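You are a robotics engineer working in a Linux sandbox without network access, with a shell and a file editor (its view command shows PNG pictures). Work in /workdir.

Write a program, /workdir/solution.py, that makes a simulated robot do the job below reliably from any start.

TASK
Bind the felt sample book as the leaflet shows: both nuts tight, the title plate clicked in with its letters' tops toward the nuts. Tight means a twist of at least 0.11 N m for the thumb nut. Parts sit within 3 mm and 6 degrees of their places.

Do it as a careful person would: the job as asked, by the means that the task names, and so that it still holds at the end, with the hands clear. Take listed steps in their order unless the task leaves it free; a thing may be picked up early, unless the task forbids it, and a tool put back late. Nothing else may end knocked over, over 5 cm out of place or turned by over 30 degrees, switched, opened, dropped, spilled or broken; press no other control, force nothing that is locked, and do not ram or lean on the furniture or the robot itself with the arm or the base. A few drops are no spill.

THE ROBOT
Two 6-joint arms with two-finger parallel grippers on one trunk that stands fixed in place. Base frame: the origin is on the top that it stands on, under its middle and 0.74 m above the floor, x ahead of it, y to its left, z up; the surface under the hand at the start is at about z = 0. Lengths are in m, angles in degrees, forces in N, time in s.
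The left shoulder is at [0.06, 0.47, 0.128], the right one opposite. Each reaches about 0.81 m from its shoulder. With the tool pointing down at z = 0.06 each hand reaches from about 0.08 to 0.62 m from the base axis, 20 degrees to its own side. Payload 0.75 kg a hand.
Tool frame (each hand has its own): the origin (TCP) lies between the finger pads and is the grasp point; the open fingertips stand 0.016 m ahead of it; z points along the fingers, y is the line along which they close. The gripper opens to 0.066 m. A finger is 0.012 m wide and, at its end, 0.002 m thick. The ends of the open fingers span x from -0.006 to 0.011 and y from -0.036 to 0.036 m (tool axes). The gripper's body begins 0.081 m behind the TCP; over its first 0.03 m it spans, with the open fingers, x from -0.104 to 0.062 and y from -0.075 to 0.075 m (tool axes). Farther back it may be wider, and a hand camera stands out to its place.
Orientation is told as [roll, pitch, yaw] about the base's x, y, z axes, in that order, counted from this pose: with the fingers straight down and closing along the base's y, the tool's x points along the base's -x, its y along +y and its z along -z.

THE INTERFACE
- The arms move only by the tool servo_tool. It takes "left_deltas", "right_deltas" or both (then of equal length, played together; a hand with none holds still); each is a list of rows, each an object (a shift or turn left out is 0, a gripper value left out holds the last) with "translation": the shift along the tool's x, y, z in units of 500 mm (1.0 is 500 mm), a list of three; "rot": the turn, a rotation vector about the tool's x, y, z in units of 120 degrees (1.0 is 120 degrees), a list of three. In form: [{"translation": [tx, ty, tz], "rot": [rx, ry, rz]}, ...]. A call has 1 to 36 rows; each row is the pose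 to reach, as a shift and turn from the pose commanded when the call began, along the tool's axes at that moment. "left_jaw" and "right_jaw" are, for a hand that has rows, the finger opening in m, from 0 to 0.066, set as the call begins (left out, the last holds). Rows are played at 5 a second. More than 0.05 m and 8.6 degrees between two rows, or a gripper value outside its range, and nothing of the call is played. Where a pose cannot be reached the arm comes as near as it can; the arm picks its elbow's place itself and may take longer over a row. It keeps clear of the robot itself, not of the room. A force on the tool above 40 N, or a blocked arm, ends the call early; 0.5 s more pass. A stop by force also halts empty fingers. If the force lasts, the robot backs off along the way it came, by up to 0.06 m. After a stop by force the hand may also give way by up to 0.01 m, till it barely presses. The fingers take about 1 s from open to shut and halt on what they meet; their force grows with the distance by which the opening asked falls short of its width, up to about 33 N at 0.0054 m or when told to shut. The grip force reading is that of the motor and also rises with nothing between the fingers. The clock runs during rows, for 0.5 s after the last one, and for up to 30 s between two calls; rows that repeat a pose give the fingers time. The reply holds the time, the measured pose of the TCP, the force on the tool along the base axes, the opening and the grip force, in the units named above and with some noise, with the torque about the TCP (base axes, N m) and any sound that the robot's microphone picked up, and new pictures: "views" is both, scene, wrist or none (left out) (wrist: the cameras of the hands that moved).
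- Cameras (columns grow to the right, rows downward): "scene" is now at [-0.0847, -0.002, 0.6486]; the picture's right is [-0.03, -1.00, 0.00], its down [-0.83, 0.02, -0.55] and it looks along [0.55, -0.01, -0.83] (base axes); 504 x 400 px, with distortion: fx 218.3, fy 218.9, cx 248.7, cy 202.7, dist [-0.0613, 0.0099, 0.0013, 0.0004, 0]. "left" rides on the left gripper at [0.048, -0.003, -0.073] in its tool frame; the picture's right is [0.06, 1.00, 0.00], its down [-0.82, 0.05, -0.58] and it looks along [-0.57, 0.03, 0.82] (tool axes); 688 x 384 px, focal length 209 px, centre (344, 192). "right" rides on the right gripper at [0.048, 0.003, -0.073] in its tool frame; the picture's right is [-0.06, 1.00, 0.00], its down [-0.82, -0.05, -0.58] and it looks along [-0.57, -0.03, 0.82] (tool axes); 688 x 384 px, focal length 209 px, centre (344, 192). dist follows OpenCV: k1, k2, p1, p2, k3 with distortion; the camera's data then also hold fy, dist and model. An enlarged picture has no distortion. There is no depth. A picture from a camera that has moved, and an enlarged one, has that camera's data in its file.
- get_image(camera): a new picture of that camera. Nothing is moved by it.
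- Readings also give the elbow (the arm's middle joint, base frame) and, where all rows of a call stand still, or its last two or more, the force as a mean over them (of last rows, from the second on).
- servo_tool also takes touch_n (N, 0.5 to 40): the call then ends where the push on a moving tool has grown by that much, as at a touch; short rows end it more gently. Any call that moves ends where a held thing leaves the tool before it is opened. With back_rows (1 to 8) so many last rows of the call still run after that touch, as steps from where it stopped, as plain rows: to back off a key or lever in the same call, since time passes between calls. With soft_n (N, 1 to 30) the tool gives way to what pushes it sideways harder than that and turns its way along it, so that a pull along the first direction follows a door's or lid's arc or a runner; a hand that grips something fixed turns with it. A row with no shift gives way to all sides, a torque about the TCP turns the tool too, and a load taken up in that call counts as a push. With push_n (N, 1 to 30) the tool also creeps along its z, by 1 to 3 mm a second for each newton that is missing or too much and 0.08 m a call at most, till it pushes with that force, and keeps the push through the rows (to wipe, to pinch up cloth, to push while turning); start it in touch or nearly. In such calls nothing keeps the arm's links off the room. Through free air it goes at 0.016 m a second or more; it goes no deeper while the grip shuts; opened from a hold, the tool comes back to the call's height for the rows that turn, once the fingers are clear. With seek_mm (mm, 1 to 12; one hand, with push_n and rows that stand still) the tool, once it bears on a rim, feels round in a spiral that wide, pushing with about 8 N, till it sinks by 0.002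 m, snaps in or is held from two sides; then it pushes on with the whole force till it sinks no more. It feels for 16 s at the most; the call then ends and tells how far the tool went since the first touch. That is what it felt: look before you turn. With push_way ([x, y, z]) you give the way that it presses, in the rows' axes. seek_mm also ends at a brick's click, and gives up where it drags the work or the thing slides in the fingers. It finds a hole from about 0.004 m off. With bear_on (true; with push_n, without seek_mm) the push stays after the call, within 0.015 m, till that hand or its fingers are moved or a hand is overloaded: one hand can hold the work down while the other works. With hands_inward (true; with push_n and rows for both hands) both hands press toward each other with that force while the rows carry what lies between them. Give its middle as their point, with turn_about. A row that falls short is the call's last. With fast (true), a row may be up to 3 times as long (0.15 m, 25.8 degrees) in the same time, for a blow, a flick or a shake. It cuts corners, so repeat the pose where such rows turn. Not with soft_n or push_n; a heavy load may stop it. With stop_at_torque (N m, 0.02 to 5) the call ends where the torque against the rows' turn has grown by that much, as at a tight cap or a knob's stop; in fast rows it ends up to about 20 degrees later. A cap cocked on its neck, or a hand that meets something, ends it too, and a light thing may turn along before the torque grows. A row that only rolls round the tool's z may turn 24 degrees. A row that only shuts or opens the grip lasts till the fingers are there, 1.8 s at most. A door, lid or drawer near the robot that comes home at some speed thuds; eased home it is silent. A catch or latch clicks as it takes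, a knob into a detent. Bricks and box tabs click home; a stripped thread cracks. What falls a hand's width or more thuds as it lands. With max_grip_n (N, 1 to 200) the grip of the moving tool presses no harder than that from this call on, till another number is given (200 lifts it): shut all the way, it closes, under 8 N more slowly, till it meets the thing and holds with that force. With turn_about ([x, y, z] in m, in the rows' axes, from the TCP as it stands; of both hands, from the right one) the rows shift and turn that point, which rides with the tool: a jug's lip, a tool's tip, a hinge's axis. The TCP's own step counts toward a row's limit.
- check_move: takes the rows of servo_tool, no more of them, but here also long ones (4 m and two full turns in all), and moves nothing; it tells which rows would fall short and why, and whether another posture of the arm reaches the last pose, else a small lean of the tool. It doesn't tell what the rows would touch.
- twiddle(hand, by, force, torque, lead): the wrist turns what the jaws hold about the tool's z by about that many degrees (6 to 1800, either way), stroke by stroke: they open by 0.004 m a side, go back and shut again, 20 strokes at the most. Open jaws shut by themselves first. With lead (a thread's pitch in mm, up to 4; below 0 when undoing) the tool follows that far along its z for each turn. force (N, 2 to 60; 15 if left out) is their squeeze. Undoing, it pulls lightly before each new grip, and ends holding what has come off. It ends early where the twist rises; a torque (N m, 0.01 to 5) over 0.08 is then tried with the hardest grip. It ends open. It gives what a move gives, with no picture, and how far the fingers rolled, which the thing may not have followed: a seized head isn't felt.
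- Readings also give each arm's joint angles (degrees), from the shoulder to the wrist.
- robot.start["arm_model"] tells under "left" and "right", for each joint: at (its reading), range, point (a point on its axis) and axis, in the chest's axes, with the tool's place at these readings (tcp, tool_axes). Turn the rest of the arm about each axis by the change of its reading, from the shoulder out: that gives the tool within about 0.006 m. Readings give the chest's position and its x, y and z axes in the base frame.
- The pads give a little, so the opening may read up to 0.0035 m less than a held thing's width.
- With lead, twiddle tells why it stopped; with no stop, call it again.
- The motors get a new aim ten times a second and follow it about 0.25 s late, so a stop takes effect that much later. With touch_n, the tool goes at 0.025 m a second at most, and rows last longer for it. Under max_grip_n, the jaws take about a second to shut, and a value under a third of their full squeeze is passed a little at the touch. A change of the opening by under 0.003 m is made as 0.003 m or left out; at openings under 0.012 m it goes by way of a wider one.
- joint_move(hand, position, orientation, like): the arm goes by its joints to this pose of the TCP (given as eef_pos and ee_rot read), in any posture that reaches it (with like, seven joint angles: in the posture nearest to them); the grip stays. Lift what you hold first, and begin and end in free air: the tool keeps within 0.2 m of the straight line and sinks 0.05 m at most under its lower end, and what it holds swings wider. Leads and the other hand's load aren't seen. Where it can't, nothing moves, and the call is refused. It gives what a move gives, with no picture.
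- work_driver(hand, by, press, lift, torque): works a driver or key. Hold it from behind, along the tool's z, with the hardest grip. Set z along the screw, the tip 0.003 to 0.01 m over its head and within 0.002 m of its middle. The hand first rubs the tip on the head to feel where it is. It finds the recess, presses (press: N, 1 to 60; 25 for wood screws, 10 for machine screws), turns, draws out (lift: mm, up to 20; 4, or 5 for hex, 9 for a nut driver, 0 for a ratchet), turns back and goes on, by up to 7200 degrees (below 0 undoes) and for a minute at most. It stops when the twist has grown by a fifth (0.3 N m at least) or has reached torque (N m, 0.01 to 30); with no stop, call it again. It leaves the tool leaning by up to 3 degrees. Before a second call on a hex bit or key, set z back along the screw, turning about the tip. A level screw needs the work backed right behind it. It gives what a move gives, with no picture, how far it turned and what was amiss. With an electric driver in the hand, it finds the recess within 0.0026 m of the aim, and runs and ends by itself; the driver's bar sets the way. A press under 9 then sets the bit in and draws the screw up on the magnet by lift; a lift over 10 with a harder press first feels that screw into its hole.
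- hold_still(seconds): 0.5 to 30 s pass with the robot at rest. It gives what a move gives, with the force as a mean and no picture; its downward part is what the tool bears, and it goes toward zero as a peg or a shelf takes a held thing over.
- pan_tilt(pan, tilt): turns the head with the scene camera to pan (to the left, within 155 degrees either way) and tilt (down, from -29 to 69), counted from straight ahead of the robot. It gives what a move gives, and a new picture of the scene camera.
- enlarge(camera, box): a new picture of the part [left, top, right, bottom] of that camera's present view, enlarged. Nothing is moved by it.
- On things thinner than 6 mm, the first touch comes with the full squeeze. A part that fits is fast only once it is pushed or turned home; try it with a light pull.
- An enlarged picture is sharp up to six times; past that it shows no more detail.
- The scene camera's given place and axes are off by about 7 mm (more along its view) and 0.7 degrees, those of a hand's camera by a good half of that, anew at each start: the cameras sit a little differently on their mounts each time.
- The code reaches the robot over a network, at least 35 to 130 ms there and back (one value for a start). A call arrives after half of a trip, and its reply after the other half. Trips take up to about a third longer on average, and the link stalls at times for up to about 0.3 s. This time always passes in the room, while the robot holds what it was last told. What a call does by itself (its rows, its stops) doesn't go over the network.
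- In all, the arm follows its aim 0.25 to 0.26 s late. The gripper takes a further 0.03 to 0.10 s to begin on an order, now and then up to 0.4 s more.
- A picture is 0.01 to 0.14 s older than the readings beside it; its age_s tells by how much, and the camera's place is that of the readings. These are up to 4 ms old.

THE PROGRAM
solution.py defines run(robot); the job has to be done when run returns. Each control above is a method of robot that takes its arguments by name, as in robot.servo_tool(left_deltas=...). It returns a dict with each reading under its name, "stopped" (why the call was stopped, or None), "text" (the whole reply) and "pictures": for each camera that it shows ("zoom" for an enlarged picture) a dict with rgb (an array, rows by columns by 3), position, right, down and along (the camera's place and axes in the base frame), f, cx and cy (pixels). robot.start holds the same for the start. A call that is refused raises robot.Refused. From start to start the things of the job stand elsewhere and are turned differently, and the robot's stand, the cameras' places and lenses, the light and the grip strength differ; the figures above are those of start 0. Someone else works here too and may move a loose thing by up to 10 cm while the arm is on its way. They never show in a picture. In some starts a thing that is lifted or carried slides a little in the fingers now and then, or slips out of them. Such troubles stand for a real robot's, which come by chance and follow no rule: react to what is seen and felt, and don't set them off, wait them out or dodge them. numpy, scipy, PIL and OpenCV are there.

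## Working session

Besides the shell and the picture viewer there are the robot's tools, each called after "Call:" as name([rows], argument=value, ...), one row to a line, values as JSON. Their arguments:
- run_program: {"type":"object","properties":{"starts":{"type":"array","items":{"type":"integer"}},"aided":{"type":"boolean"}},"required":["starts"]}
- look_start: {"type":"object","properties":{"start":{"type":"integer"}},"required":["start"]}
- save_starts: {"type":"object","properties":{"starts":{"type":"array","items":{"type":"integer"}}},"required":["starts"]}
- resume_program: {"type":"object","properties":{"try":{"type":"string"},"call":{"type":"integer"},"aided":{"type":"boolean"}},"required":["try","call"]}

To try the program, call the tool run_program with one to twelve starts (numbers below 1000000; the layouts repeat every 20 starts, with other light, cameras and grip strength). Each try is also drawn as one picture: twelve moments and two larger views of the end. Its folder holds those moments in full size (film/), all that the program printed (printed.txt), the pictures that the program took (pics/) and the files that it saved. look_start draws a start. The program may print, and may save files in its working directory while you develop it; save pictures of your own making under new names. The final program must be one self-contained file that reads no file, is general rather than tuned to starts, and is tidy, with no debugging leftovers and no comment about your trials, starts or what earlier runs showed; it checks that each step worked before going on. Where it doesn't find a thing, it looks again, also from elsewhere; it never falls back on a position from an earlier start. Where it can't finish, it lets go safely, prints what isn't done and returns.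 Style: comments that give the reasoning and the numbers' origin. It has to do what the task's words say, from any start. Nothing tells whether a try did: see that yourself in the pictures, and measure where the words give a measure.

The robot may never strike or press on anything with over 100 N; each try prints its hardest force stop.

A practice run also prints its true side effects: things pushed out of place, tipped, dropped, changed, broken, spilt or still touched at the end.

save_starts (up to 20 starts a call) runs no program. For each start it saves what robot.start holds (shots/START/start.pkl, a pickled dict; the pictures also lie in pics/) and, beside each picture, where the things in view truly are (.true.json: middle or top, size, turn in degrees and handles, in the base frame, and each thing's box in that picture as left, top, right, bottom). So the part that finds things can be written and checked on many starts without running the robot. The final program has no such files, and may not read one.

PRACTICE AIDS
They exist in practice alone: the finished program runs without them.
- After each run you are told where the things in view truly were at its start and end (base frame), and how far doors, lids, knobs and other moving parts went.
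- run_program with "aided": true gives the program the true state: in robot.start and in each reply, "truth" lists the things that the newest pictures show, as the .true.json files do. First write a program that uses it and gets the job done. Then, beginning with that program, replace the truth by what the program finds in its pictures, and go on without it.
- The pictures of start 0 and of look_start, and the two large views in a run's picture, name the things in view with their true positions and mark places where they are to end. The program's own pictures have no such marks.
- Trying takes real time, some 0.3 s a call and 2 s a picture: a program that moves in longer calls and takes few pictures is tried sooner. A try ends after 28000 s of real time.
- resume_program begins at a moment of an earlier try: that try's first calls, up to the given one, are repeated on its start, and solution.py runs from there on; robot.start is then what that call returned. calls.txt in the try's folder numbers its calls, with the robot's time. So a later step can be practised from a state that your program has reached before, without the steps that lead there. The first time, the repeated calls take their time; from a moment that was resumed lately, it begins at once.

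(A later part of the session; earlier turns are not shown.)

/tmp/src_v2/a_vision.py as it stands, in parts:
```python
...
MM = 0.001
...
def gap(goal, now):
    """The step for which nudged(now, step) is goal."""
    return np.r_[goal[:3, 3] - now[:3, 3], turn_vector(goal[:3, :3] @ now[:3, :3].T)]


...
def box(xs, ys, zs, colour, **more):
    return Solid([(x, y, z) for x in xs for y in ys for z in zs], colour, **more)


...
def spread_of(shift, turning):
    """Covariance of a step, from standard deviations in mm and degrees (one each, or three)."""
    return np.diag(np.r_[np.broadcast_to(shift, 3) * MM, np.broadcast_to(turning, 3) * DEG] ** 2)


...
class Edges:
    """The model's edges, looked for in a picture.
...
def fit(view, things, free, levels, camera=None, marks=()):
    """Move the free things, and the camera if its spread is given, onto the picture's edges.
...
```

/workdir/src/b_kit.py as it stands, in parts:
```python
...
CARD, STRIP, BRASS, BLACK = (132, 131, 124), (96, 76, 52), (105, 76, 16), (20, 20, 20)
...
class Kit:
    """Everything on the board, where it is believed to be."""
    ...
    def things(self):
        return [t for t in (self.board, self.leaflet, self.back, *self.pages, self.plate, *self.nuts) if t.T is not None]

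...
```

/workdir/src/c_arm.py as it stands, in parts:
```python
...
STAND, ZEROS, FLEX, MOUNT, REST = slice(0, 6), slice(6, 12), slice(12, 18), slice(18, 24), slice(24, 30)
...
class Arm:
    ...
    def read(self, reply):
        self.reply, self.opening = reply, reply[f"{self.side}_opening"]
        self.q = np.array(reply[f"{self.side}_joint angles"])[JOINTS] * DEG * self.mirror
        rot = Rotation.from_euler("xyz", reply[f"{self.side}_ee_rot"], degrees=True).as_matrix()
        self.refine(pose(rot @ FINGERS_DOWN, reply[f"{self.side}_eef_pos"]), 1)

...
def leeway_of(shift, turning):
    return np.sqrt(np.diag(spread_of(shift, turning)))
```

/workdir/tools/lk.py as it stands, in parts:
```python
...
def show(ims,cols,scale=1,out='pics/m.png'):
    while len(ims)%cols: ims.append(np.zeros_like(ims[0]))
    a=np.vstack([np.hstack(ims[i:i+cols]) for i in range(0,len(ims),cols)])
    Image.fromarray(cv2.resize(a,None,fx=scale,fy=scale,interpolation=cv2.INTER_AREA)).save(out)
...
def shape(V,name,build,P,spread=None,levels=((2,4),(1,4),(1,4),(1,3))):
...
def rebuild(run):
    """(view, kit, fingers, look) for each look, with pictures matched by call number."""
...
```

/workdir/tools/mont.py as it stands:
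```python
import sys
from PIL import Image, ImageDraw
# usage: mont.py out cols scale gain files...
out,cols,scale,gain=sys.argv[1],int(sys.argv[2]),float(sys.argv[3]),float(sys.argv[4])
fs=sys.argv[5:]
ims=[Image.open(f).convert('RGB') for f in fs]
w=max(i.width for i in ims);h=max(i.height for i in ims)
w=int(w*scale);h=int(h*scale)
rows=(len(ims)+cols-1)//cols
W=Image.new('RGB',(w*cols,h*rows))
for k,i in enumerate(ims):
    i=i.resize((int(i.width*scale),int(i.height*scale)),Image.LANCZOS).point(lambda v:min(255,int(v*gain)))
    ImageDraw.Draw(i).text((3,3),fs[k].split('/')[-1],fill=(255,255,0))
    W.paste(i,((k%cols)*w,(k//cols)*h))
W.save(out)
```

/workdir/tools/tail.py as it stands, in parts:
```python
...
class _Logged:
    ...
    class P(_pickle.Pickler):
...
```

View /workdir/runs/034_start15/film.png

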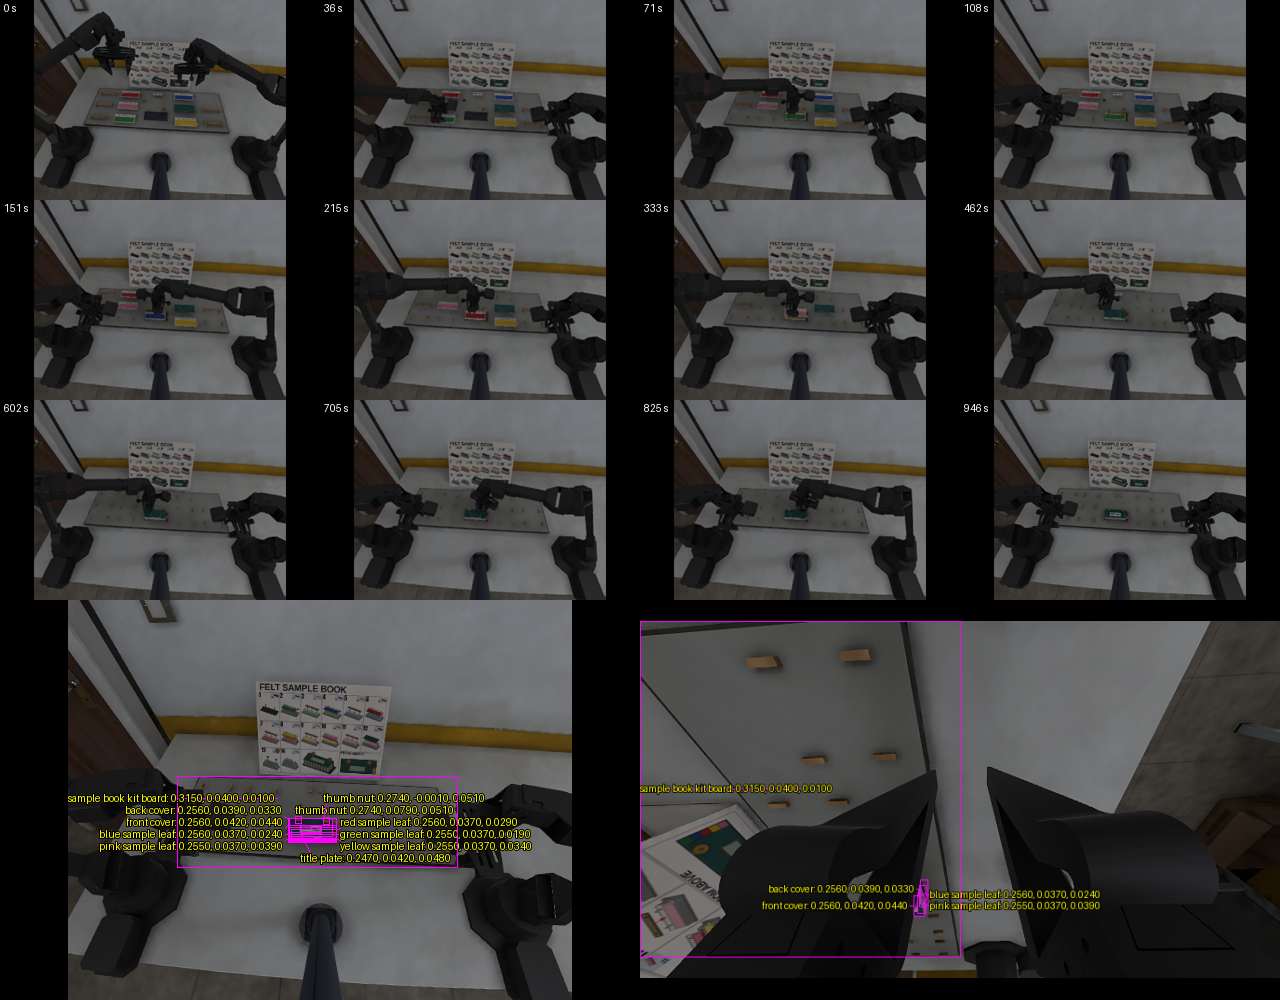

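```bash
cd /workdir; sed -n '/== front cover/,/CHECKPOINT.*front cover/p' runs/034_start15/printed.txt | cut -c1-170; for s in 6 9; do echo "#### $s";  sed -n '/== spacer 5/,/CHECKPOINT.*spacer 5/p' runs/034_start$s/printed.txt | cut -c1-170; done
```

```text
== front cover
  look 45 call 270 right blur 1.0 met 0.95 of 574 back cover:12/12
  shut 0.0508 [ -17.75    3.71    2.28 1000.  ]
  look 46 call 276 right blur 1.5 met 0.94 of 580 back cover:8/13 front cover:297/302
   back moved [-0.28 -0.05  0.   -0.01 -0.01  0.58] grip [ 0.46 -0.35 -0.5   1.25  0.21 -0.11]
   beside [-13.48   0.63   6.71  -0.28  -1.3   -0.72] [1.3, 2.7, -0.1]
   aligned [ 0.41  0.3   3.35  0.01 -0.01  0.02] [-0.3, -1.6, -1.3]
   engaged [ 0.07 -0.68 -2.12 -0.59  0.17 -0.04] [-1.8, -4.0, -1.3]
   engaged [ 0.51  0.07 -4.32 -0.55  0.17 -0.24] [-0.5, -2.7, -0.8]
  look 47 call 289 right blur 0.8 met 0.94 of 513 back cover:8/8 front cover:282/289
   back moved [ 0.24  0.08  0.01 -0.    0.    0.25] grip [ 0.01 -0.01  0.05 -0.05  0.05 -0.  ]
   seen [ 0.01 -0.05 -4.68 -0.69  0.03 -0.44] [-0.5, -2.7, -0.8]
   centred [ 0.01 -0.05 -4.68 -0.69  0.03 -0.44] [-0.5, -2.7, -0.8]
   ledge [  0.08   0.03 -12.01  -1.06   0.33  -0.1 ] [-0.9, -3.2, -0.1]
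   down [  0.08   0.03 -12.01  -1.06   0.33  -0.1 ] [-0.9, -3.2, -0.1]
  look 48 call 293 right blur 0.9 met 0.98 of 544 back cover:9/14
  lies True 0.95 [ 0.21 -0.02 -0.52 -0.01 -1.35  0.12]
CHECKPOINT 293 front cover
#### 6
== spacer 5
  look 49 call 364 left blur 1.1 met 0.81 of 400 back cover:0/4
spacer 5: it is not where it was
  look 50 call 367 left blur 1.4 met 0.95 of 315 back cover:2/2
  candidate [366.51 274.61  20.  ] 2.975623
  look 51 call 369 left blur 1.4 met 0.83 of 174 back cover:0/0
  ways [(75, 6), (72, 6), (70, 6), (69, 7), (63, 1), (60, 4), (57, 23)] [365.37 274.35  22.05]
  look 52 call 371 left blur 3.1 met 0.71 of 321 back cover:0/0
  ways [(124, 2), (116, 2), (109, 2), (105, 2), (102, 2)] [363.96 276.26  21.91]
  look 53 call 373 left blur 1.0 met 0.91 of 393 back cover:4/5
  shut 0.0146 [  -0.25   -3.66    0.79 1000.  ]
  STOPPED 377 servo_tool stopped in row 16 (left hand): the held thing left the tool; the commanded pose is now the measured one
spacer 5: stopped in row 16 (left hand): the held thing left the tool; the commanded pose is now the measured one
  look 54 call 381 right blur 1.2 met 0.97 of 474 back cover:27/28
  candidate [327.86   8.31  20.  ] 3.279576
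  look 55 call 384 left blur 1.1 met 0.90 of 479 back cover:13/20
  ways [(54, 17), (47, 18), (47, 17), (45, 14), (42, 15)] [323.24  14.25  31.71]
  look 56 call 386 left blur 1.4 met 0.95 of 460 back cover:6/13
  shut 0.0146 [   0.52   -3.98    0.24 1000.  ]
  look 57 call 396 left blur 1.3 met 0.94 of 462 back cover:11/12 spacer 5:107/127
   back moved [ 0.49  0.75 -0.03 -0.02  0.02  0.27] grip [-0.24  0.41  3.05  0.53 -3.01 -0.21]
   beside [-13.81  -3.66   2.64  -2.93   0.34  -0.12] [5.7, -13.1, 0.8]
   aligned [0.3  0.33 2.46 0.11 0.28 0.15] [-2.5, 3.3, -1.2]
   engaged [ 1.32 -0.82  1.76  0.34  0.31  0.11] [-4.7, 9.3, -2.4]
   engaged [ 1.75 -1.91  0.18  0.05  0.3   0.2 ] [3.9, -7.5, 10.5]
   engaged [ 2.42 -3.32  0.21 -0.35  0.13 -0.  ] [5.3, -8.7, 7.7]
  STOPPED 405 servo_tool stopped in row 5 (left hand): the held thing left the tool; the commanded pose is now the measured one
spacer 5: stopped in row 5 (left hand): the held thing left the tool; the commanded pose is now the measured one
  look 58 call 409 right blur 0.9 met 0.92 of 495 back cover:32/35
  candidate [313.42 -52.05  20.  ] 6.5525436
  look 59 call 411 right blur 0.8 met 0.88 of 512 back cover:43/47
  ways [(62, 10), (62, 32), (60, 40), (59, 18), (59, 11), (59, 39), (58, 0), (57, 18)] [308.43 -65.45  44.92]
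  look 60 call 413 right blur 2.6 met 0.75 of 411 back cover:79/79
  ways [(167, 1), (164, 2), (157, 5), (157, 0), (157, 5)] [307.29 -65.65  43.69]
  look 61 call 415 right blur 0.9 met 0.96 of 501 back cover:15/18
  shut 0.0149 [   1.5     2.46    0.82 1000.  ]
  look 62 call 422 right blur 0.8 met 0.95 of 551 back cover:13/15 spacer 5:144/153
   back moved [ 0.61  0.34 -0.04  0.01  0.01 -0.11] grip [-1.35 -1.56  1.35 -0.42 -0.71  0.56]
   beside [-14.58   0.15   5.58   0.38   0.6   -0.39] [-2.1, -3.8, -2.5]
   aligned [ 0.02 -0.07  2.95 -0.04  0.12 -0.28] [0.2, -0.6, -1.0]
   engaged [-0.32 -0.66 -7.3  -1.03  0.34  0.1 ] [-2.2, -2.8, -1.5]
  look 63 call 427 right blur 0.7 met 0.84 of 518 back cover:11/18 spacer 5:88/124
   back moved [ 0.4   0.17 -0.04  0.02 -0.04  0.21] grip [-0.17  0.01 -0.43  0.76 -0.03 -0.17]
   seen [-0.41 -1.07 -6.47 -1.01 -0.34 -0.07] [-2.2, -2.8, -1.5]
   centred [-0.2   0.08 -6.05 -0.81 -0.45 -0.31] [2.1, 2.3, -1.2]
   ledge [ -0.09   0.57 -11.72  -0.91  -0.13  -0.27] [0.2, 0.9, 0.6]
   down [ -0.09   0.57 -11.72  -0.91  -0.13  -0.27] [0.2, 0.9, 0.6]
  look 64 call 432 right blur 0.8 met 0.99 of 553 back cover:12/15
  lies True 1.00 [ 0.11  0.18  0.52 -0.15 -0.12  0.18]
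CHECKPOINT 432 spacer 5
#### 9
== spacer 5
  look 41 call 239 left blur 1.1 met 0.85 of 421 back cover:6/6
spacer 5: it is not where it was
  look 42 call 242 left blur 1.5 met 0.91 of 325 back cover:11/11
  candidate [366.58 326.69  20.  ] 3.1910105
  look 43 call 244 left blur 1.7 met 0.78 of 112 back cover:0/0
  ways [(89, 4), (86, 6), (81, 4), (80, 4), (73, 3), (73, 12), (69, 11)] [365.7  326.54  21.55]
  look 44 call 246 left blur 3.1 met 0.94 of 302 back cover:0/0
  ways [(122, 2), (117, 2), (114, 2), (113, 2), (110, 2), (107, 2)] [364.94 327.33  21.01]
  look 45 call 248 left blur 1.0 met 0.92 of 409 back cover:6/6
  shut 0.0 [  -0.72   -4.61    1.79 1000.  ]
spacer 5: the fingers missed it
  look 46 call 255 left blur 1.1 met 0.91 of 316 back cover:6/6
  candidate [372.77 326.31  20.  ] 2.9649415
  look 47 call 257 left blur 1.6 met 0.69 of 121 back cover:0/0
  ways [(90, 4), (88, 7), (87, 3), (85, 5), (84, 2), (84, 9), (77, 27), (76, 21)] [371.48 326.74  20.72]
  look 48 call 259 left blur 2.8 met 0.92 of 319 back cover:0/0
  ways [(149, 2), (148, 2), (147, 2), (144, 2), (143, 2), (138, 2)] [368.58 327.61  22.59]
  look 49 call 261 left blur 1.0 met 0.93 of 427 back cover:7/7
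  shut 0.0148 [   0.28   -4.44    0.76 1000.  ]
  STOPPED 266 servo_tool stopped in row 2 (left hand): the held thing left the tool; the commanded pose is now the measured one
spacer 5: stopped in row 2 (left hand): the held thing left the tool; the commanded pose is now the measured one
  look 50 call 269 left blur 1.0 met 0.91 of 316 back cover:11/11
  candidate [371.71 326.85  20.  ] 2.9857
  look 51 call 271 left blur 1.6 met 0.73 of 139 back cover:0/0
  ways [(93, 4), (88, 2), (86, 4), (85, 4), (84, 1), (84, 10), (84, 4), (83, 4)] [370.05 326.62  21.41]
  look 52 call 273 left blur 2.7 met 0.91 of 322 back cover:0/0
  ways [(151, 2), (146, 2), (146, 2), (142, 2), (141, 2), (141, 2), (141, 2), (139, 2)] [369.15 327.2   20.95]
  look 53 call 275 left blur 0.9 met 0.92 of 426 back cover:8/8
  shut 0.0 [   0.19   -4.18    1.87 1000.  ]
spacer 5: the fingers missed it
  look 54 call 282 left blur 1.0 met 0.91 of 322 back cover:10/10
  candidate [375.77 326.57  20.  ] 3.0896206
  look 55 call 284 left blur 1.6 met 0.68 of 127 back cover:0/0
  ways [(96, 5), (95, 8), (94, 4), (92, 5), (92, 4), (90, 6), (89, 5), (89, 2)] [374.59 326.26  21.31]
  look 56 call 286 left blur 2.7 met 0.93 of 327 back cover:0/0
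  ways [(138, 2), (137, 2), (137, 2), (136, 2), (136, 2), (134, 2), (133, 2), (132, 2)] [373.42 326.8   21.31]
  look 57 call 288 left blur 0.9 met 0.91 of 414 back cover:7/8
  shut 0.0148 [   0.84   -3.5     0.67 1000.  ]
  look 58 call 294 left blur 1.4 met 0.95 of 473 back cover:11/11 spacer 5:132/156
   back moved [ 0.32  0.26 -0.03  0.    0.    0.06] grip [-2.3   1.74  3.21  1.9  -1.9   0.28]
   beside [-12.69  -2.8    5.43  -1.83   1.51  -0.72] [-2.1, 3.3, -1.4]
   aligned [ 0.44  0.17  1.9   0.48  0.04 -0.01] [1.2, -3.5, -0.1]
   engaged [ 1.03  0.16 -2.13  0.79  0.02  0.16] [-0.4, 0.5, 0.1]
   engaged [ 0.81 -0.23 -5.54  0.94  0.15  0.19] [3.9, -5.2, 1.0]
  look 59 call 303 left blur 0.9 met 0.94 of 498 back cover:8/10 spacer 5:134/148
   back moved [-0.17 -0.16 -0.02 -0.02 -0.02 -0.08] grip [-0.06  0.   -0.85  0.17  0.21 -0.16]
   seen [ 0.22  1.02 -4.9   1.12  0.31  0.39] [3.9, -5.2, 1.0]
   centred [ 0.56  0.02 -4.57  1.14  0.31  0.27] [3.2, -5.1, -0.4]
   ledge [  0.28   0.05 -14.23   1.75   0.55   0.22] [-1.5, -0.1, -2.3]
   down [  0.28   0.05 -14.23   1.75   0.55   0.22] [-1.5, -0.1, -2.3]
  look 60 call 314 left blur 0.9 met 0.90 of 565 back cover:55/69
  lies True 0.99 [-0.31 -0.21  0.9   0.1  -0.05 -0.08]
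CHECKPOINT 314 spacer 5
```

```bash
cd /workdir; python tools/mont.py pics/m.png 2 0.95 1.0 runs/034_start9/look041.jpg runs/034_start6/look049.jpg runs/034_start9/look043.jpg runs/034_start9/look044.jpg
```

```text
(no output)
```

View /workdir/pics/m.png

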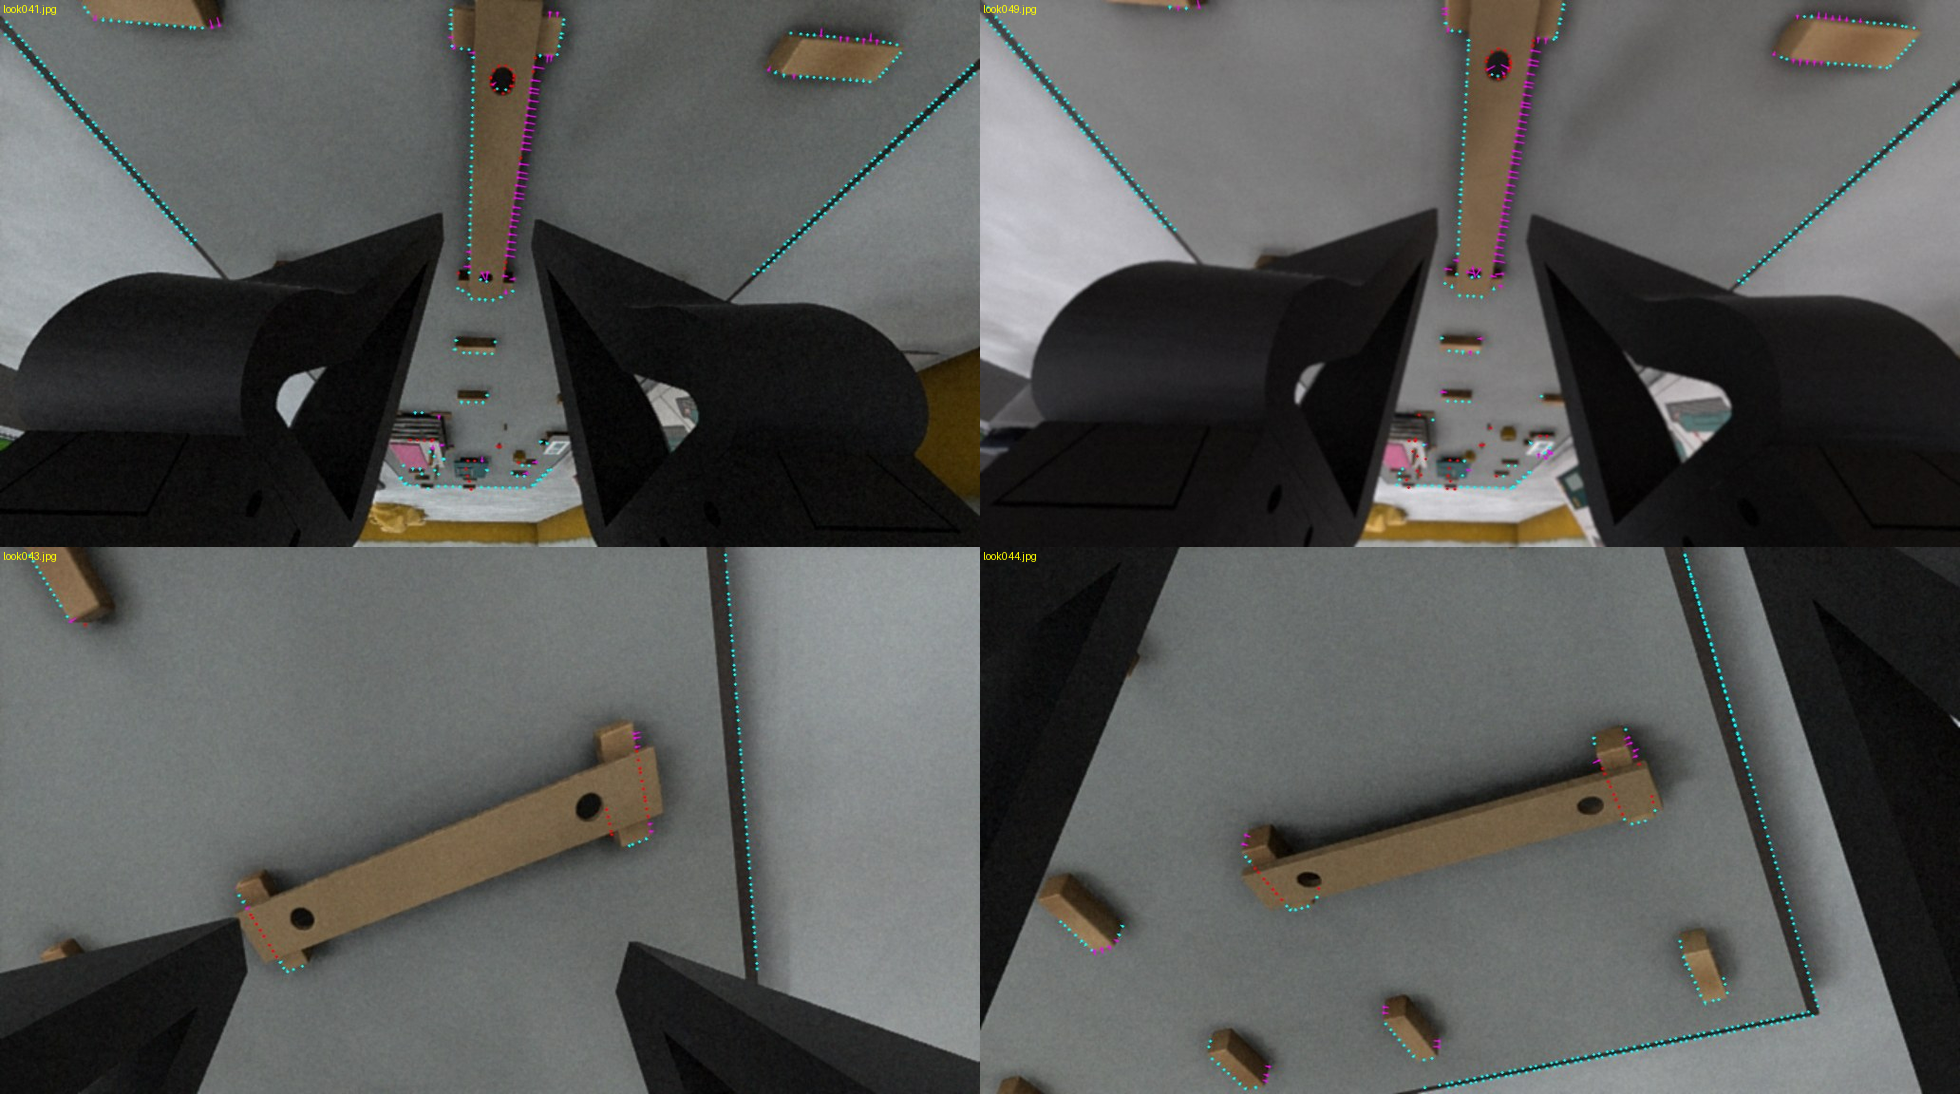

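```bash
cd /workdir; cat > /tmp/c1.py <<'E'
exec(open('/workdir/tools/lk.py').read())
np.set_printoptions(suppress=True,precision=2,linewidth=200)
for run in ('034_start9','034_start6','034_start2','034_start15'):
    get,L=rebuild(run)
    txt=open(f'runs/{run}/printed.txt').read()
    import re
    for name,n in re.findall(r'== (spacer \d|\w+ leaf|front cover)\n  look (\d+)',txt):
        v,kit,fg,l=get(int(n)); things=kit.things()+[fg]; th=[t for t in things if t.name==name][0]
        T0=v.T.copy(); th0=[t for t in Kit(kit.board.T).things() if t.name==name][0].T
        E,_=fit(v,things,[],[(1,2)],spread_of(1e-3,1e-4),[kit.board,th]); m0=E.met[E.index==things.index(th)].mean()
        th.T=th0.copy(); th.spread=spread_of([1,1,0.05],[0.05,0.05,0.5])
        E,C=fit(v,things,[th],[(1,4),(1,4),(1,3)],spread_of(3,1),[kit.board,th]); 
        print(run,name,l['side'],'met',round(m0,2),round(E.met[E.index==things.index(th)].mean(),2),'cam',gap(v.T,T0)/leeway_of(1,1),'sd',np.sqrt(np.diag(C))[:3]/MM,'part',(gap(th.T,th0)/leeway_of(1,1))[[0,1,5]],'rest',l['errors'][REST][:3]/MM)
E
python /tmp/c1.py
```

```text
034_start9 green leaf left met 1.0 1.0 cam [ 0.18 -0.03 -0.19 -0.04  0.14  0.02] sd [0.24 0.62 0.13] part [-0.    0.27  0.01] rest [-0.29 -0.02  0.12]
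034_start9 spacer 1 left met 0.66 0.76 cam [-0.01 -0.03  0.05  0.02 -0.01 -0.01] sd [0.13 0.1  0.12] part [-0.02  0.34 -0.16] rest [-0.24  0.18  0.1 ]
034_start9 blue leaf right met 1.0 1.0 cam [-0.28  0.35  0.13  0.01 -0.07 -0.01] sd [0.4  0.83 0.16] part [ 0.12 -0.   -0.02] rest [ 0.06 -0.01  0.11]
034_start9 spacer 2 right met 0.58 0.56 cam [ 0.08 -0.03  0.1   0.    0.03 -0.01] sd [0.14 0.1  0.13] part [-0.14 -0.18  0.02] rest [-0.08  0.25 -0.03]
034_start9 red leaf left met 1.0 1.0 cam [-0.03 -0.56 -0.01  0.01 -0.01  0.01] sd [0.35 0.89 0.14] part [ 0.17 -0.01 -0.01] rest [ 0.24  0.06 -0.36]
034_start9 spacer 3 left met 0.57 0.54 cam [ 0.22 -0.03  0.    0.01  0.1   0.02] sd [0.31 0.1  0.13] part [ 0.03  0.31 -0.03] rest [-0.09 -0.01 -0.12]
034_start9 yellow leaf right met 1.0 1.0 cam [ 0.19  0.04 -0.39  0.07  0.16 -0.01] sd [0.29 0.4  0.13] part [-0.03 -0.31 -0.03] rest [-0.09  0.1  -0.14]
034_start9 spacer 4 right met 0.62 0.63 cam [-0.04  0.05 -0.01  0.01 -0.02  0.04] sd [0.14 0.09 0.05] part [-0.17 -0.25 -0.13] rest [0.03 0.26 0.09]
034_start9 pink leaf left met 0.99 0.99 cam [-0.73 -0.   -0.05 -0.   -0.14  0.02] sd [0.38 0.06 0.04] part [-0.23 -0.15 -0.01] rest [0.13 0.   0.11]
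034_start9 spacer 5 left met 0.51 0.49 cam [ 0.07  0.    0.    0.    0.01 -0.  ] sd [0.15 0.06 0.04] part [-0.15  0.33 -0.11] rest [-0.11  0.08  0.01]
034_start9 front cover right met 0.92 0.92 cam [-0.34 -0.01 -0.01  0.   -0.07 -0.01] sd [0.41 0.06 0.04] part [ 0.08 -0.13 -0.  ] rest [ 0.16  0.17 -0.06]
034_start6 green leaf left met 0.96 0.95 cam [ 1.1   0.44 -0.41 -0.19  0.64  0.09] sd [0.45 0.63 0.15] part [0.08 0.73 0.08] rest [ 0.17  0.21 -0.08]
034_start6 spacer 1 left met 0.75 0.75 cam [-0.06 -0.05  0.03  0.02 -0.03 -0.01] sd [0.14 0.1  0.12] part [ 0.33  0.17 -0.11] rest [-0.06  0.    0.04]
034_start6 blue leaf right met 1.0 1.0 cam [-0.22  0.07  0.2  -0.   -0.04 -0.01] sd [0.31 0.84 0.13] part [ 0.1  -0.03 -0.01] rest [-0.17 -0.17  0.04]
034_start6 spacer 2 right met 0.67 0.62 cam [ 0.07 -0.1   0.06  0.02  0.02 -0.  ] sd [0.12 0.09 0.11] part [-0.07 -0.29 -0.07] rest [-0.18  0.13 -0.07]
034_start6 red leaf left met 0.95 0.95 cam [ 0.36 -0.54 -0.26 -0.01  0.09  0.  ] sd [0.4  0.91 0.16] part [0.35 0.01 0.03] rest [ 0.43 -0.01 -0.41]
034_start6 spacer 3 left met 0.73 0.65 cam [-1.13  0.05 -0.33 -0.03 -0.57 -0.02] sd [0.51 0.12 0.4 ] part [0.41 0.48 0.13] rest [0.04 0.07 0.09]
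034_start6 yellow leaf right met 1.0 1.0 cam [-0.44  0.54 -0.38 -0.01 -0.12  0.02] sd [0.15 0.28 0.11] part [-0.12  0.27  0.01] rest [-0.04  0.1   0.12]
034_start6 spacer 4 right met 0.68 0.68 cam [-0.15  0.08 -0.02  0.01 -0.04  0.05] sd [0.14 0.09 0.05] part [-0.12 -0.19 -0.1 ] rest [-0.29  0.26 -0.09]
034_start6 pink leaf left met 0.95 0.95 cam [-0.63  0.02 -0.05 -0.01 -0.12  0.02] sd [0.39 0.06 0.04] part [-0.25 -0.35 -0.  ] rest [-0.08  0.43  0.13]
034_start6 spacer 5 left met 0.49 0.48 cam [ 0.06  0.04 -0.01 -0.01  0.01 -0.01] sd [0.16 0.08 0.04] part [-0.2   0.34 -0.14] rest [0.01 0.29 0.17]
034_start6 front cover right met 0.94 0.93 cam [-0.61 -0.02 -0.01  0.   -0.11 -0.02] sd [0.38 0.06 0.04] part [-0.24  0.    0.03] rest [ 0.01  0.08 -0.06]
034_start2 green leaf left met 1.0 1.0 cam [ 0.03 -0.22 -0.08 -0.01  0.04  0.  ] sd [0.17 0.6  0.12] part [-0.03 -0.02  0.02] rest [-0.18 -0.15  0.06]
034_start2 spacer 1 left met 0.72 0.72 cam [-0.02 -0.01  0.04  0.02 -0.02 -0.01] sd [0.12 0.1  0.11] part [0.02 0.24 0.14] rest [-0.01 -0.03  0.06]
034_start2 blue leaf right met 1.0 1.0 cam [-0.17  0.32  0.03  0.01 -0.06 -0.  ] sd [0.45 0.95 0.17] part [ 0.14 -0.07  0.01] rest [ 0.09 -0.18 -0.  ]
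034_start2 spacer 2 right met 0.77 0.69 cam [-0.01 -0.06  0.02  0.01 -0.01 -0.02] sd [0.16 0.11 0.13] part [-0.01 -0.12 -0.26] rest [ 0.06  0.   -0.01]
034_start2 red leaf left met 1.0 1.0 cam [-0.15 -0.03 -0.02 -0.02 -0.07 -0.01] sd [0.34 0.41 0.13] part [ 0.12  0.18 -0.01] rest [ 0.07  0.24 -0.44]
034_start2 spacer 3 left met 0.73 0.78 cam [-0.93 -0.01 -0.61 -0.08 -0.57 -0.03] sd [0.48 0.12 0.32] part [ 0.08  0.31 -0.11] rest [-0.09 -0.06 -0.32]
034_start2 yellow leaf right met 1.0 1.0 cam [ 0.18  0.16 -0.28  0.05  0.14 -0.03] sd [0.29 0.56 0.14] part [ 0.01 -0.17 -0.04] rest [-0.05 -0.24 -0.11]
034_start2 spacer 4 right met 0.7 0.66 cam [-0.11  0.   -0.   -0.   -0.02  0.  ] sd [0.16 0.09 0.05] part [ 0.36 -0.37  0.02] rest [-0.02 -0.02  0.1 ]
034_start2 pink leaf left met 1.0 1.0 cam [-0.77 -0.   -0.05 -0.   -0.14  0.02] sd [0.35 0.05 0.04] part [-0.16 -0.11  0.02] rest [0.02 0.07 0.09]
034_start2 spacer 5 left met 0.67 0.63 cam [-0.02  0.01 -0.   -0.01 -0.01 -0.01] sd [0.13 0.06 0.04] part [-0.06  0.14 -0.01] rest [-0.2  -0.03  0.35]
034_start2 front cover right met 0.93 0.93 cam [-0.44 -0.01 -0.03  0.   -0.09 -0.01] sd [0.42 0.06 0.05] part [-0.1  -0.16 -0.  ] rest [ 0.19  0.1  -0.01]
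034_start15 green leaf left met 1.0 0.99 cam [-0.11  0.09 -0.14 -0.   -0.02 -0.01] sd [0.19 0.62 0.14] part [-0.07  0.43 -0.01] rest [ 0.03  0.42 -0.11]
034_start15 spacer 1 left met 0.82 0.84 cam [-0.02 -0.04  0.05  0.02 -0.02 -0.02] sd [0.14 0.11 0.13] part [ 0.16  0.18 -0.2 ] rest [-0.    0.33  0.11]
034_start15 blue leaf right met 1.0 1.0 cam [-0.31  0.3   0.13  0.   -0.1  -0.01] sd [0.4  0.86 0.15] part [ 0.11  0.07 -0.02] rest [ 0.23 -0.22  0.1 ]
034_start15 spacer 2 right met 0.84 0.85 cam [ 0.04 -0.01  0.05  0.01  0.02 -0.01] sd [0.14 0.1  0.13] part [ 0.05 -0.3  -0.07] rest [-0.21 -0.06 -0.33]
034_start15 red leaf left met 0.98 0.98 cam [ 0.02 -0.35  0.    0.    0.01  0.  ] sd [0.27 0.83 0.15] part [ 0.17 -0.07 -0.02] rest [0.11 0.23 0.  ]
034_start15 spacer 3 left met 0.58 0.57 cam [0.02 0.01 0.02 0.   0.01 0.01] sd [0.22 0.13 0.14] part [-0.13  0.42  0.05] rest [-0.15  0.38  0.22]
034_start15 yellow leaf right met 1.0 1.0 cam [-0.18  0.38 -0.3   0.01 -0.03  0.01] sd [0.18 0.5  0.13] part [-0.03  0.16 -0.04] rest [-0.16 -0.11 -0.23]
034_start15 spacer 4 right met 0.73 0.76 cam [-0.15  0.06 -0.01 -0.   -0.04  0.03] sd [0.15 0.09 0.04] part [-0.19 -0.23 -0.08] rest [-0.03  0.06  0.19]
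034_start15 pink leaf left met 0.98 0.98 cam [-0.85  0.   -0.04 -0.   -0.17  0.02] sd [0.41 0.06 0.04] part [-0.3  -0.16 -0.  ] rest [0.2  0.1  0.06]
034_start15 spacer 5 left met 0.79 0.78 cam [-0.02 -0.   -0.   -0.   -0.   -0.01] sd [0.16 0.07 0.04] part [-0.02  0.23 -0.23] rest [-0.16  0.07 -0.07]
034_start15 front cover right met 0.93 0.93 cam [-0.53  0.01 -0.01 -0.   -0.1  -0.01] sd [0.42 0.06 0.04] part [-0.12 -0.05  0.01] rest [ 0.21 -0.09 -0.27]
```

```bash
cd /workdir; cat > /tmp/c2.py <<'E'
exec(open('/workdir/tools/lk.py').read())
np.set_printoptions(suppress=True,precision=2,linewidth=200)
import re
build=lambda P:[box((-P['w'],P['w']),(-P['l'],P['l']),(0,P['t']),STRIP,holes=[(0,40,P['r']),(0,-40,P['r'])])]
ims=[]
for run in ('034_start9','034_start6','034_start2','034_start15'):
    get,L=rebuild(run)
    txt=open(f'runs/{run}/printed.txt').read()
    for name,n in re.findall(r'== (spacer [15])\n  look (\d+)',txt):
        n=int(n)
        for k,what in ((0,'rail'),(1,'next')):
            V=[get(n+k)]
            if name not in V[0][3]['things']: continue
            print(run,what,end=' ')
            im=shape(V,name,build,dict(w=8,l=57,t=2.8,r=3.3),spread=spread_of([1,1,0.05],[0.05,0.05,0.5]))
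    v=get(n)[0]; E=Edges(v,get(n)[1].things(),[[t.name for t in get(n)[1].things()].index(name)],1,4)
    ims.append(cv2.resize(np.clip(v.rgb[0:220,300:420]*1.7,0,255).astype('u1'),None,fx=4,fy=4,interpolation=cv2.INTER_NEAREST))
    print(v.rgb[120,322:372].round().astype(int).T)
show(ims,4)
E
python /tmp/c2.py
```

```text
034_start9 rail spacer 1 {'w': 8.32, 'l': 56.84, 't': 2.88, 'r': 2.7} [0.07 0.42 0.35 0.16] rms 0.18787474774749652
034_start9 next spacer 1 {'w': 7.98, 'l': 57.02, 't': 2.83, 'r': 3.39} [0.04 0.13 0.21 0.04] rms 0.23036570246672414
034_start9 rail spacer 5 {'w': 8.38, 'l': 56.84, 't': 2.82, 'r': 2.79} [0.07 0.42 0.35 0.15] rms 0.2305714779269881
[[44 41 39 37 40 39 39 39 43 61 61 62 64 63 63 64 62 61 64 68 67 67 64 62 62 63 61 64 65 63 64 64 66 65 65 67 65 65 64 68 67 64 33 22 23 24 24 25 31 33]
 [43 41 42 41 43 42 41 38 41 55 53 51 53 54 53 53 52 49 53 55 55 57 53 51 52 52 50 53 55 53 54 54 55 57 57 58 55 55 54 57 56 53 27 20 24 26 26 27 31 32]
 [46 43 41 40 43 42 41 36 34 44 39 38 40 40 39 40 38 36 40 41 40 41 39 38 37 37 36 39 41 38 39 39 42 41 40 42 41 41 39 41 44 44 21 16 21 23 23 26 30 31]]
034_start6 rail spacer 1 {'w': 8.46, 'l': 56.83, 't': 2.76, 'r': 2.71} [0.17 0.41 0.35 0.11] rms 0.15939326112864854
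034_start6 next spacer 1 {'w': 8.0, 'l': 56.87, 't': 2.86, 'r': 3.34} [0.04 0.35 0.21 0.05] rms 0.20498203376837615
034_start6 rail spacer 5 {'w': 8.33, 'l': 56.79, 't': 2.94, 'r': 2.76} [0.06 0.41 0.34 0.12] rms 0.1390332889567888
[[64 63 62 63 62 61 59 56 55 54 53 50 50 48 47 49 59 69 72 72 74 74 73 73 72 75 74 75 75 74 74 75 75 75 77 77 76 77 75 74 74 74 74 77 78 75 75 76 77 70]
 [64 63 61 62 62 61 59 56 54 53 53 50 49 47 46 46 53 58 59 59 60 61 60 59 59 61 61 61 61 60 61 61 61 60 62 63 61 62 59 59 60 60 60 63 64 62 61 63 63 58]
 [63 62 60 62 61 60 58 55 53 53 52 50 49 47 45 44 46 48 45 44 45 44 44 44 43 45 46 45 45 45 45 46 46 44 47 47 46 47 45 45 45 44 45 47 49 46 46 47 49 45]]
034_start2 rail spacer 1 {'w': 8.24, 'l': 56.82, 't': 2.97, 'r': 2.91} [0.06 0.42 0.34 0.16] rms 0.11633137772084452
034_start2 next spacer 1 {'w': 7.99, 'l': 56.89, 't': 2.87, 'r': 3.4} [0.04 0.36 0.21 0.04] rms 0.11725905916428193
034_start2 rail spacer 5 {'w': 8.26, 'l': 56.85, 't': 2.97, 'r': 2.92} [0.07 0.41 0.33 0.17] rms 0.14107503677279667
034_start2 next spacer 5 {'w': 8.0, 'l': 56.77, 't': 2.88, 'r': 3.39} [0.04 0.35 0.21 0.05] rms 0.1785385131541077
[[51 49 51 51 49 51 48 46 47 56 64 64 65 65 64 68 67 64 65 69 66 66 67 70 69 72 70 69 71 66 68 71 70 72 71 71 69 71 72 71 69 71 74 76 30 21 28 29 30 32]
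 [54 52 53 52 52 51 49 47 47 50 56 54 55 54 53 57 56 54 54 56 56 56 58 60 58 60 59 59 61 57 59 61 59 61 61 62 60 61 63 62 60 60 61 69 29 23 28 29 32 33]
 [54 51 52 52 51 50 49 47 43 42 42 38 40 39 39 42 41 39 40 43 42 40 41 45 43 44 44 45 47 41 43 45 42 44 44 45 43 43 46 46 43 44 46 55 20 19 28 28 28 32]]
034_start15 rail spacer 1 {'w': 8.3, 'l': 57.27, 't': 2.66, 'r': 2.78} [0.07 0.21 0.36 0.15] rms 0.18374549649881586
034_start15 next spacer 1 {'w': 7.99, 'l': 56.99, 't': 2.76, 'r': 3.39} [0.03 0.09 0.19 0.04] rms 0.19345209738102498
034_start15 rail spacer 5 {'w': 8.34, 'l': 57.28, 't': 2.6, 'r': 2.79} [0.07 0.24 0.36 0.15] rms 0.18623101342472798
034_start15 next spacer 5 {'w': 7.99, 'l': 57.1, 't': 2.66, 'r': 3.4} [0.03 0.1  0.19 0.05] rms 0.17288533062408948
[[57 57 54 53 50 50 46 51 72 72 72 73 74 74 71 75 73 70 72 74 74 75 76 76 77 75 73 74 78 76 77 78 80 78 77 79 77 76 76 72 37 29 32 31 33 40 40 39 43 49]
 [57 56 52 51 50 50 47 47 63 58 58 58 60 59 57 61 58 57 60 61 60 63 62 61 63 63 58 61 63 62 62 62 66 65 62 63 62 62 62 60 30 26 31 32 34 38 39 39 43 48]
 [54 54 52 51 48 48 44 41 52 45 42 42 44 45 41 45 42 42 45 46 45 45 45 43 44 45 42 43 47 46 46 45 48 46 45 46 46 44 46 48 22 23 29 30 32 39 40 39 41 47]]
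```

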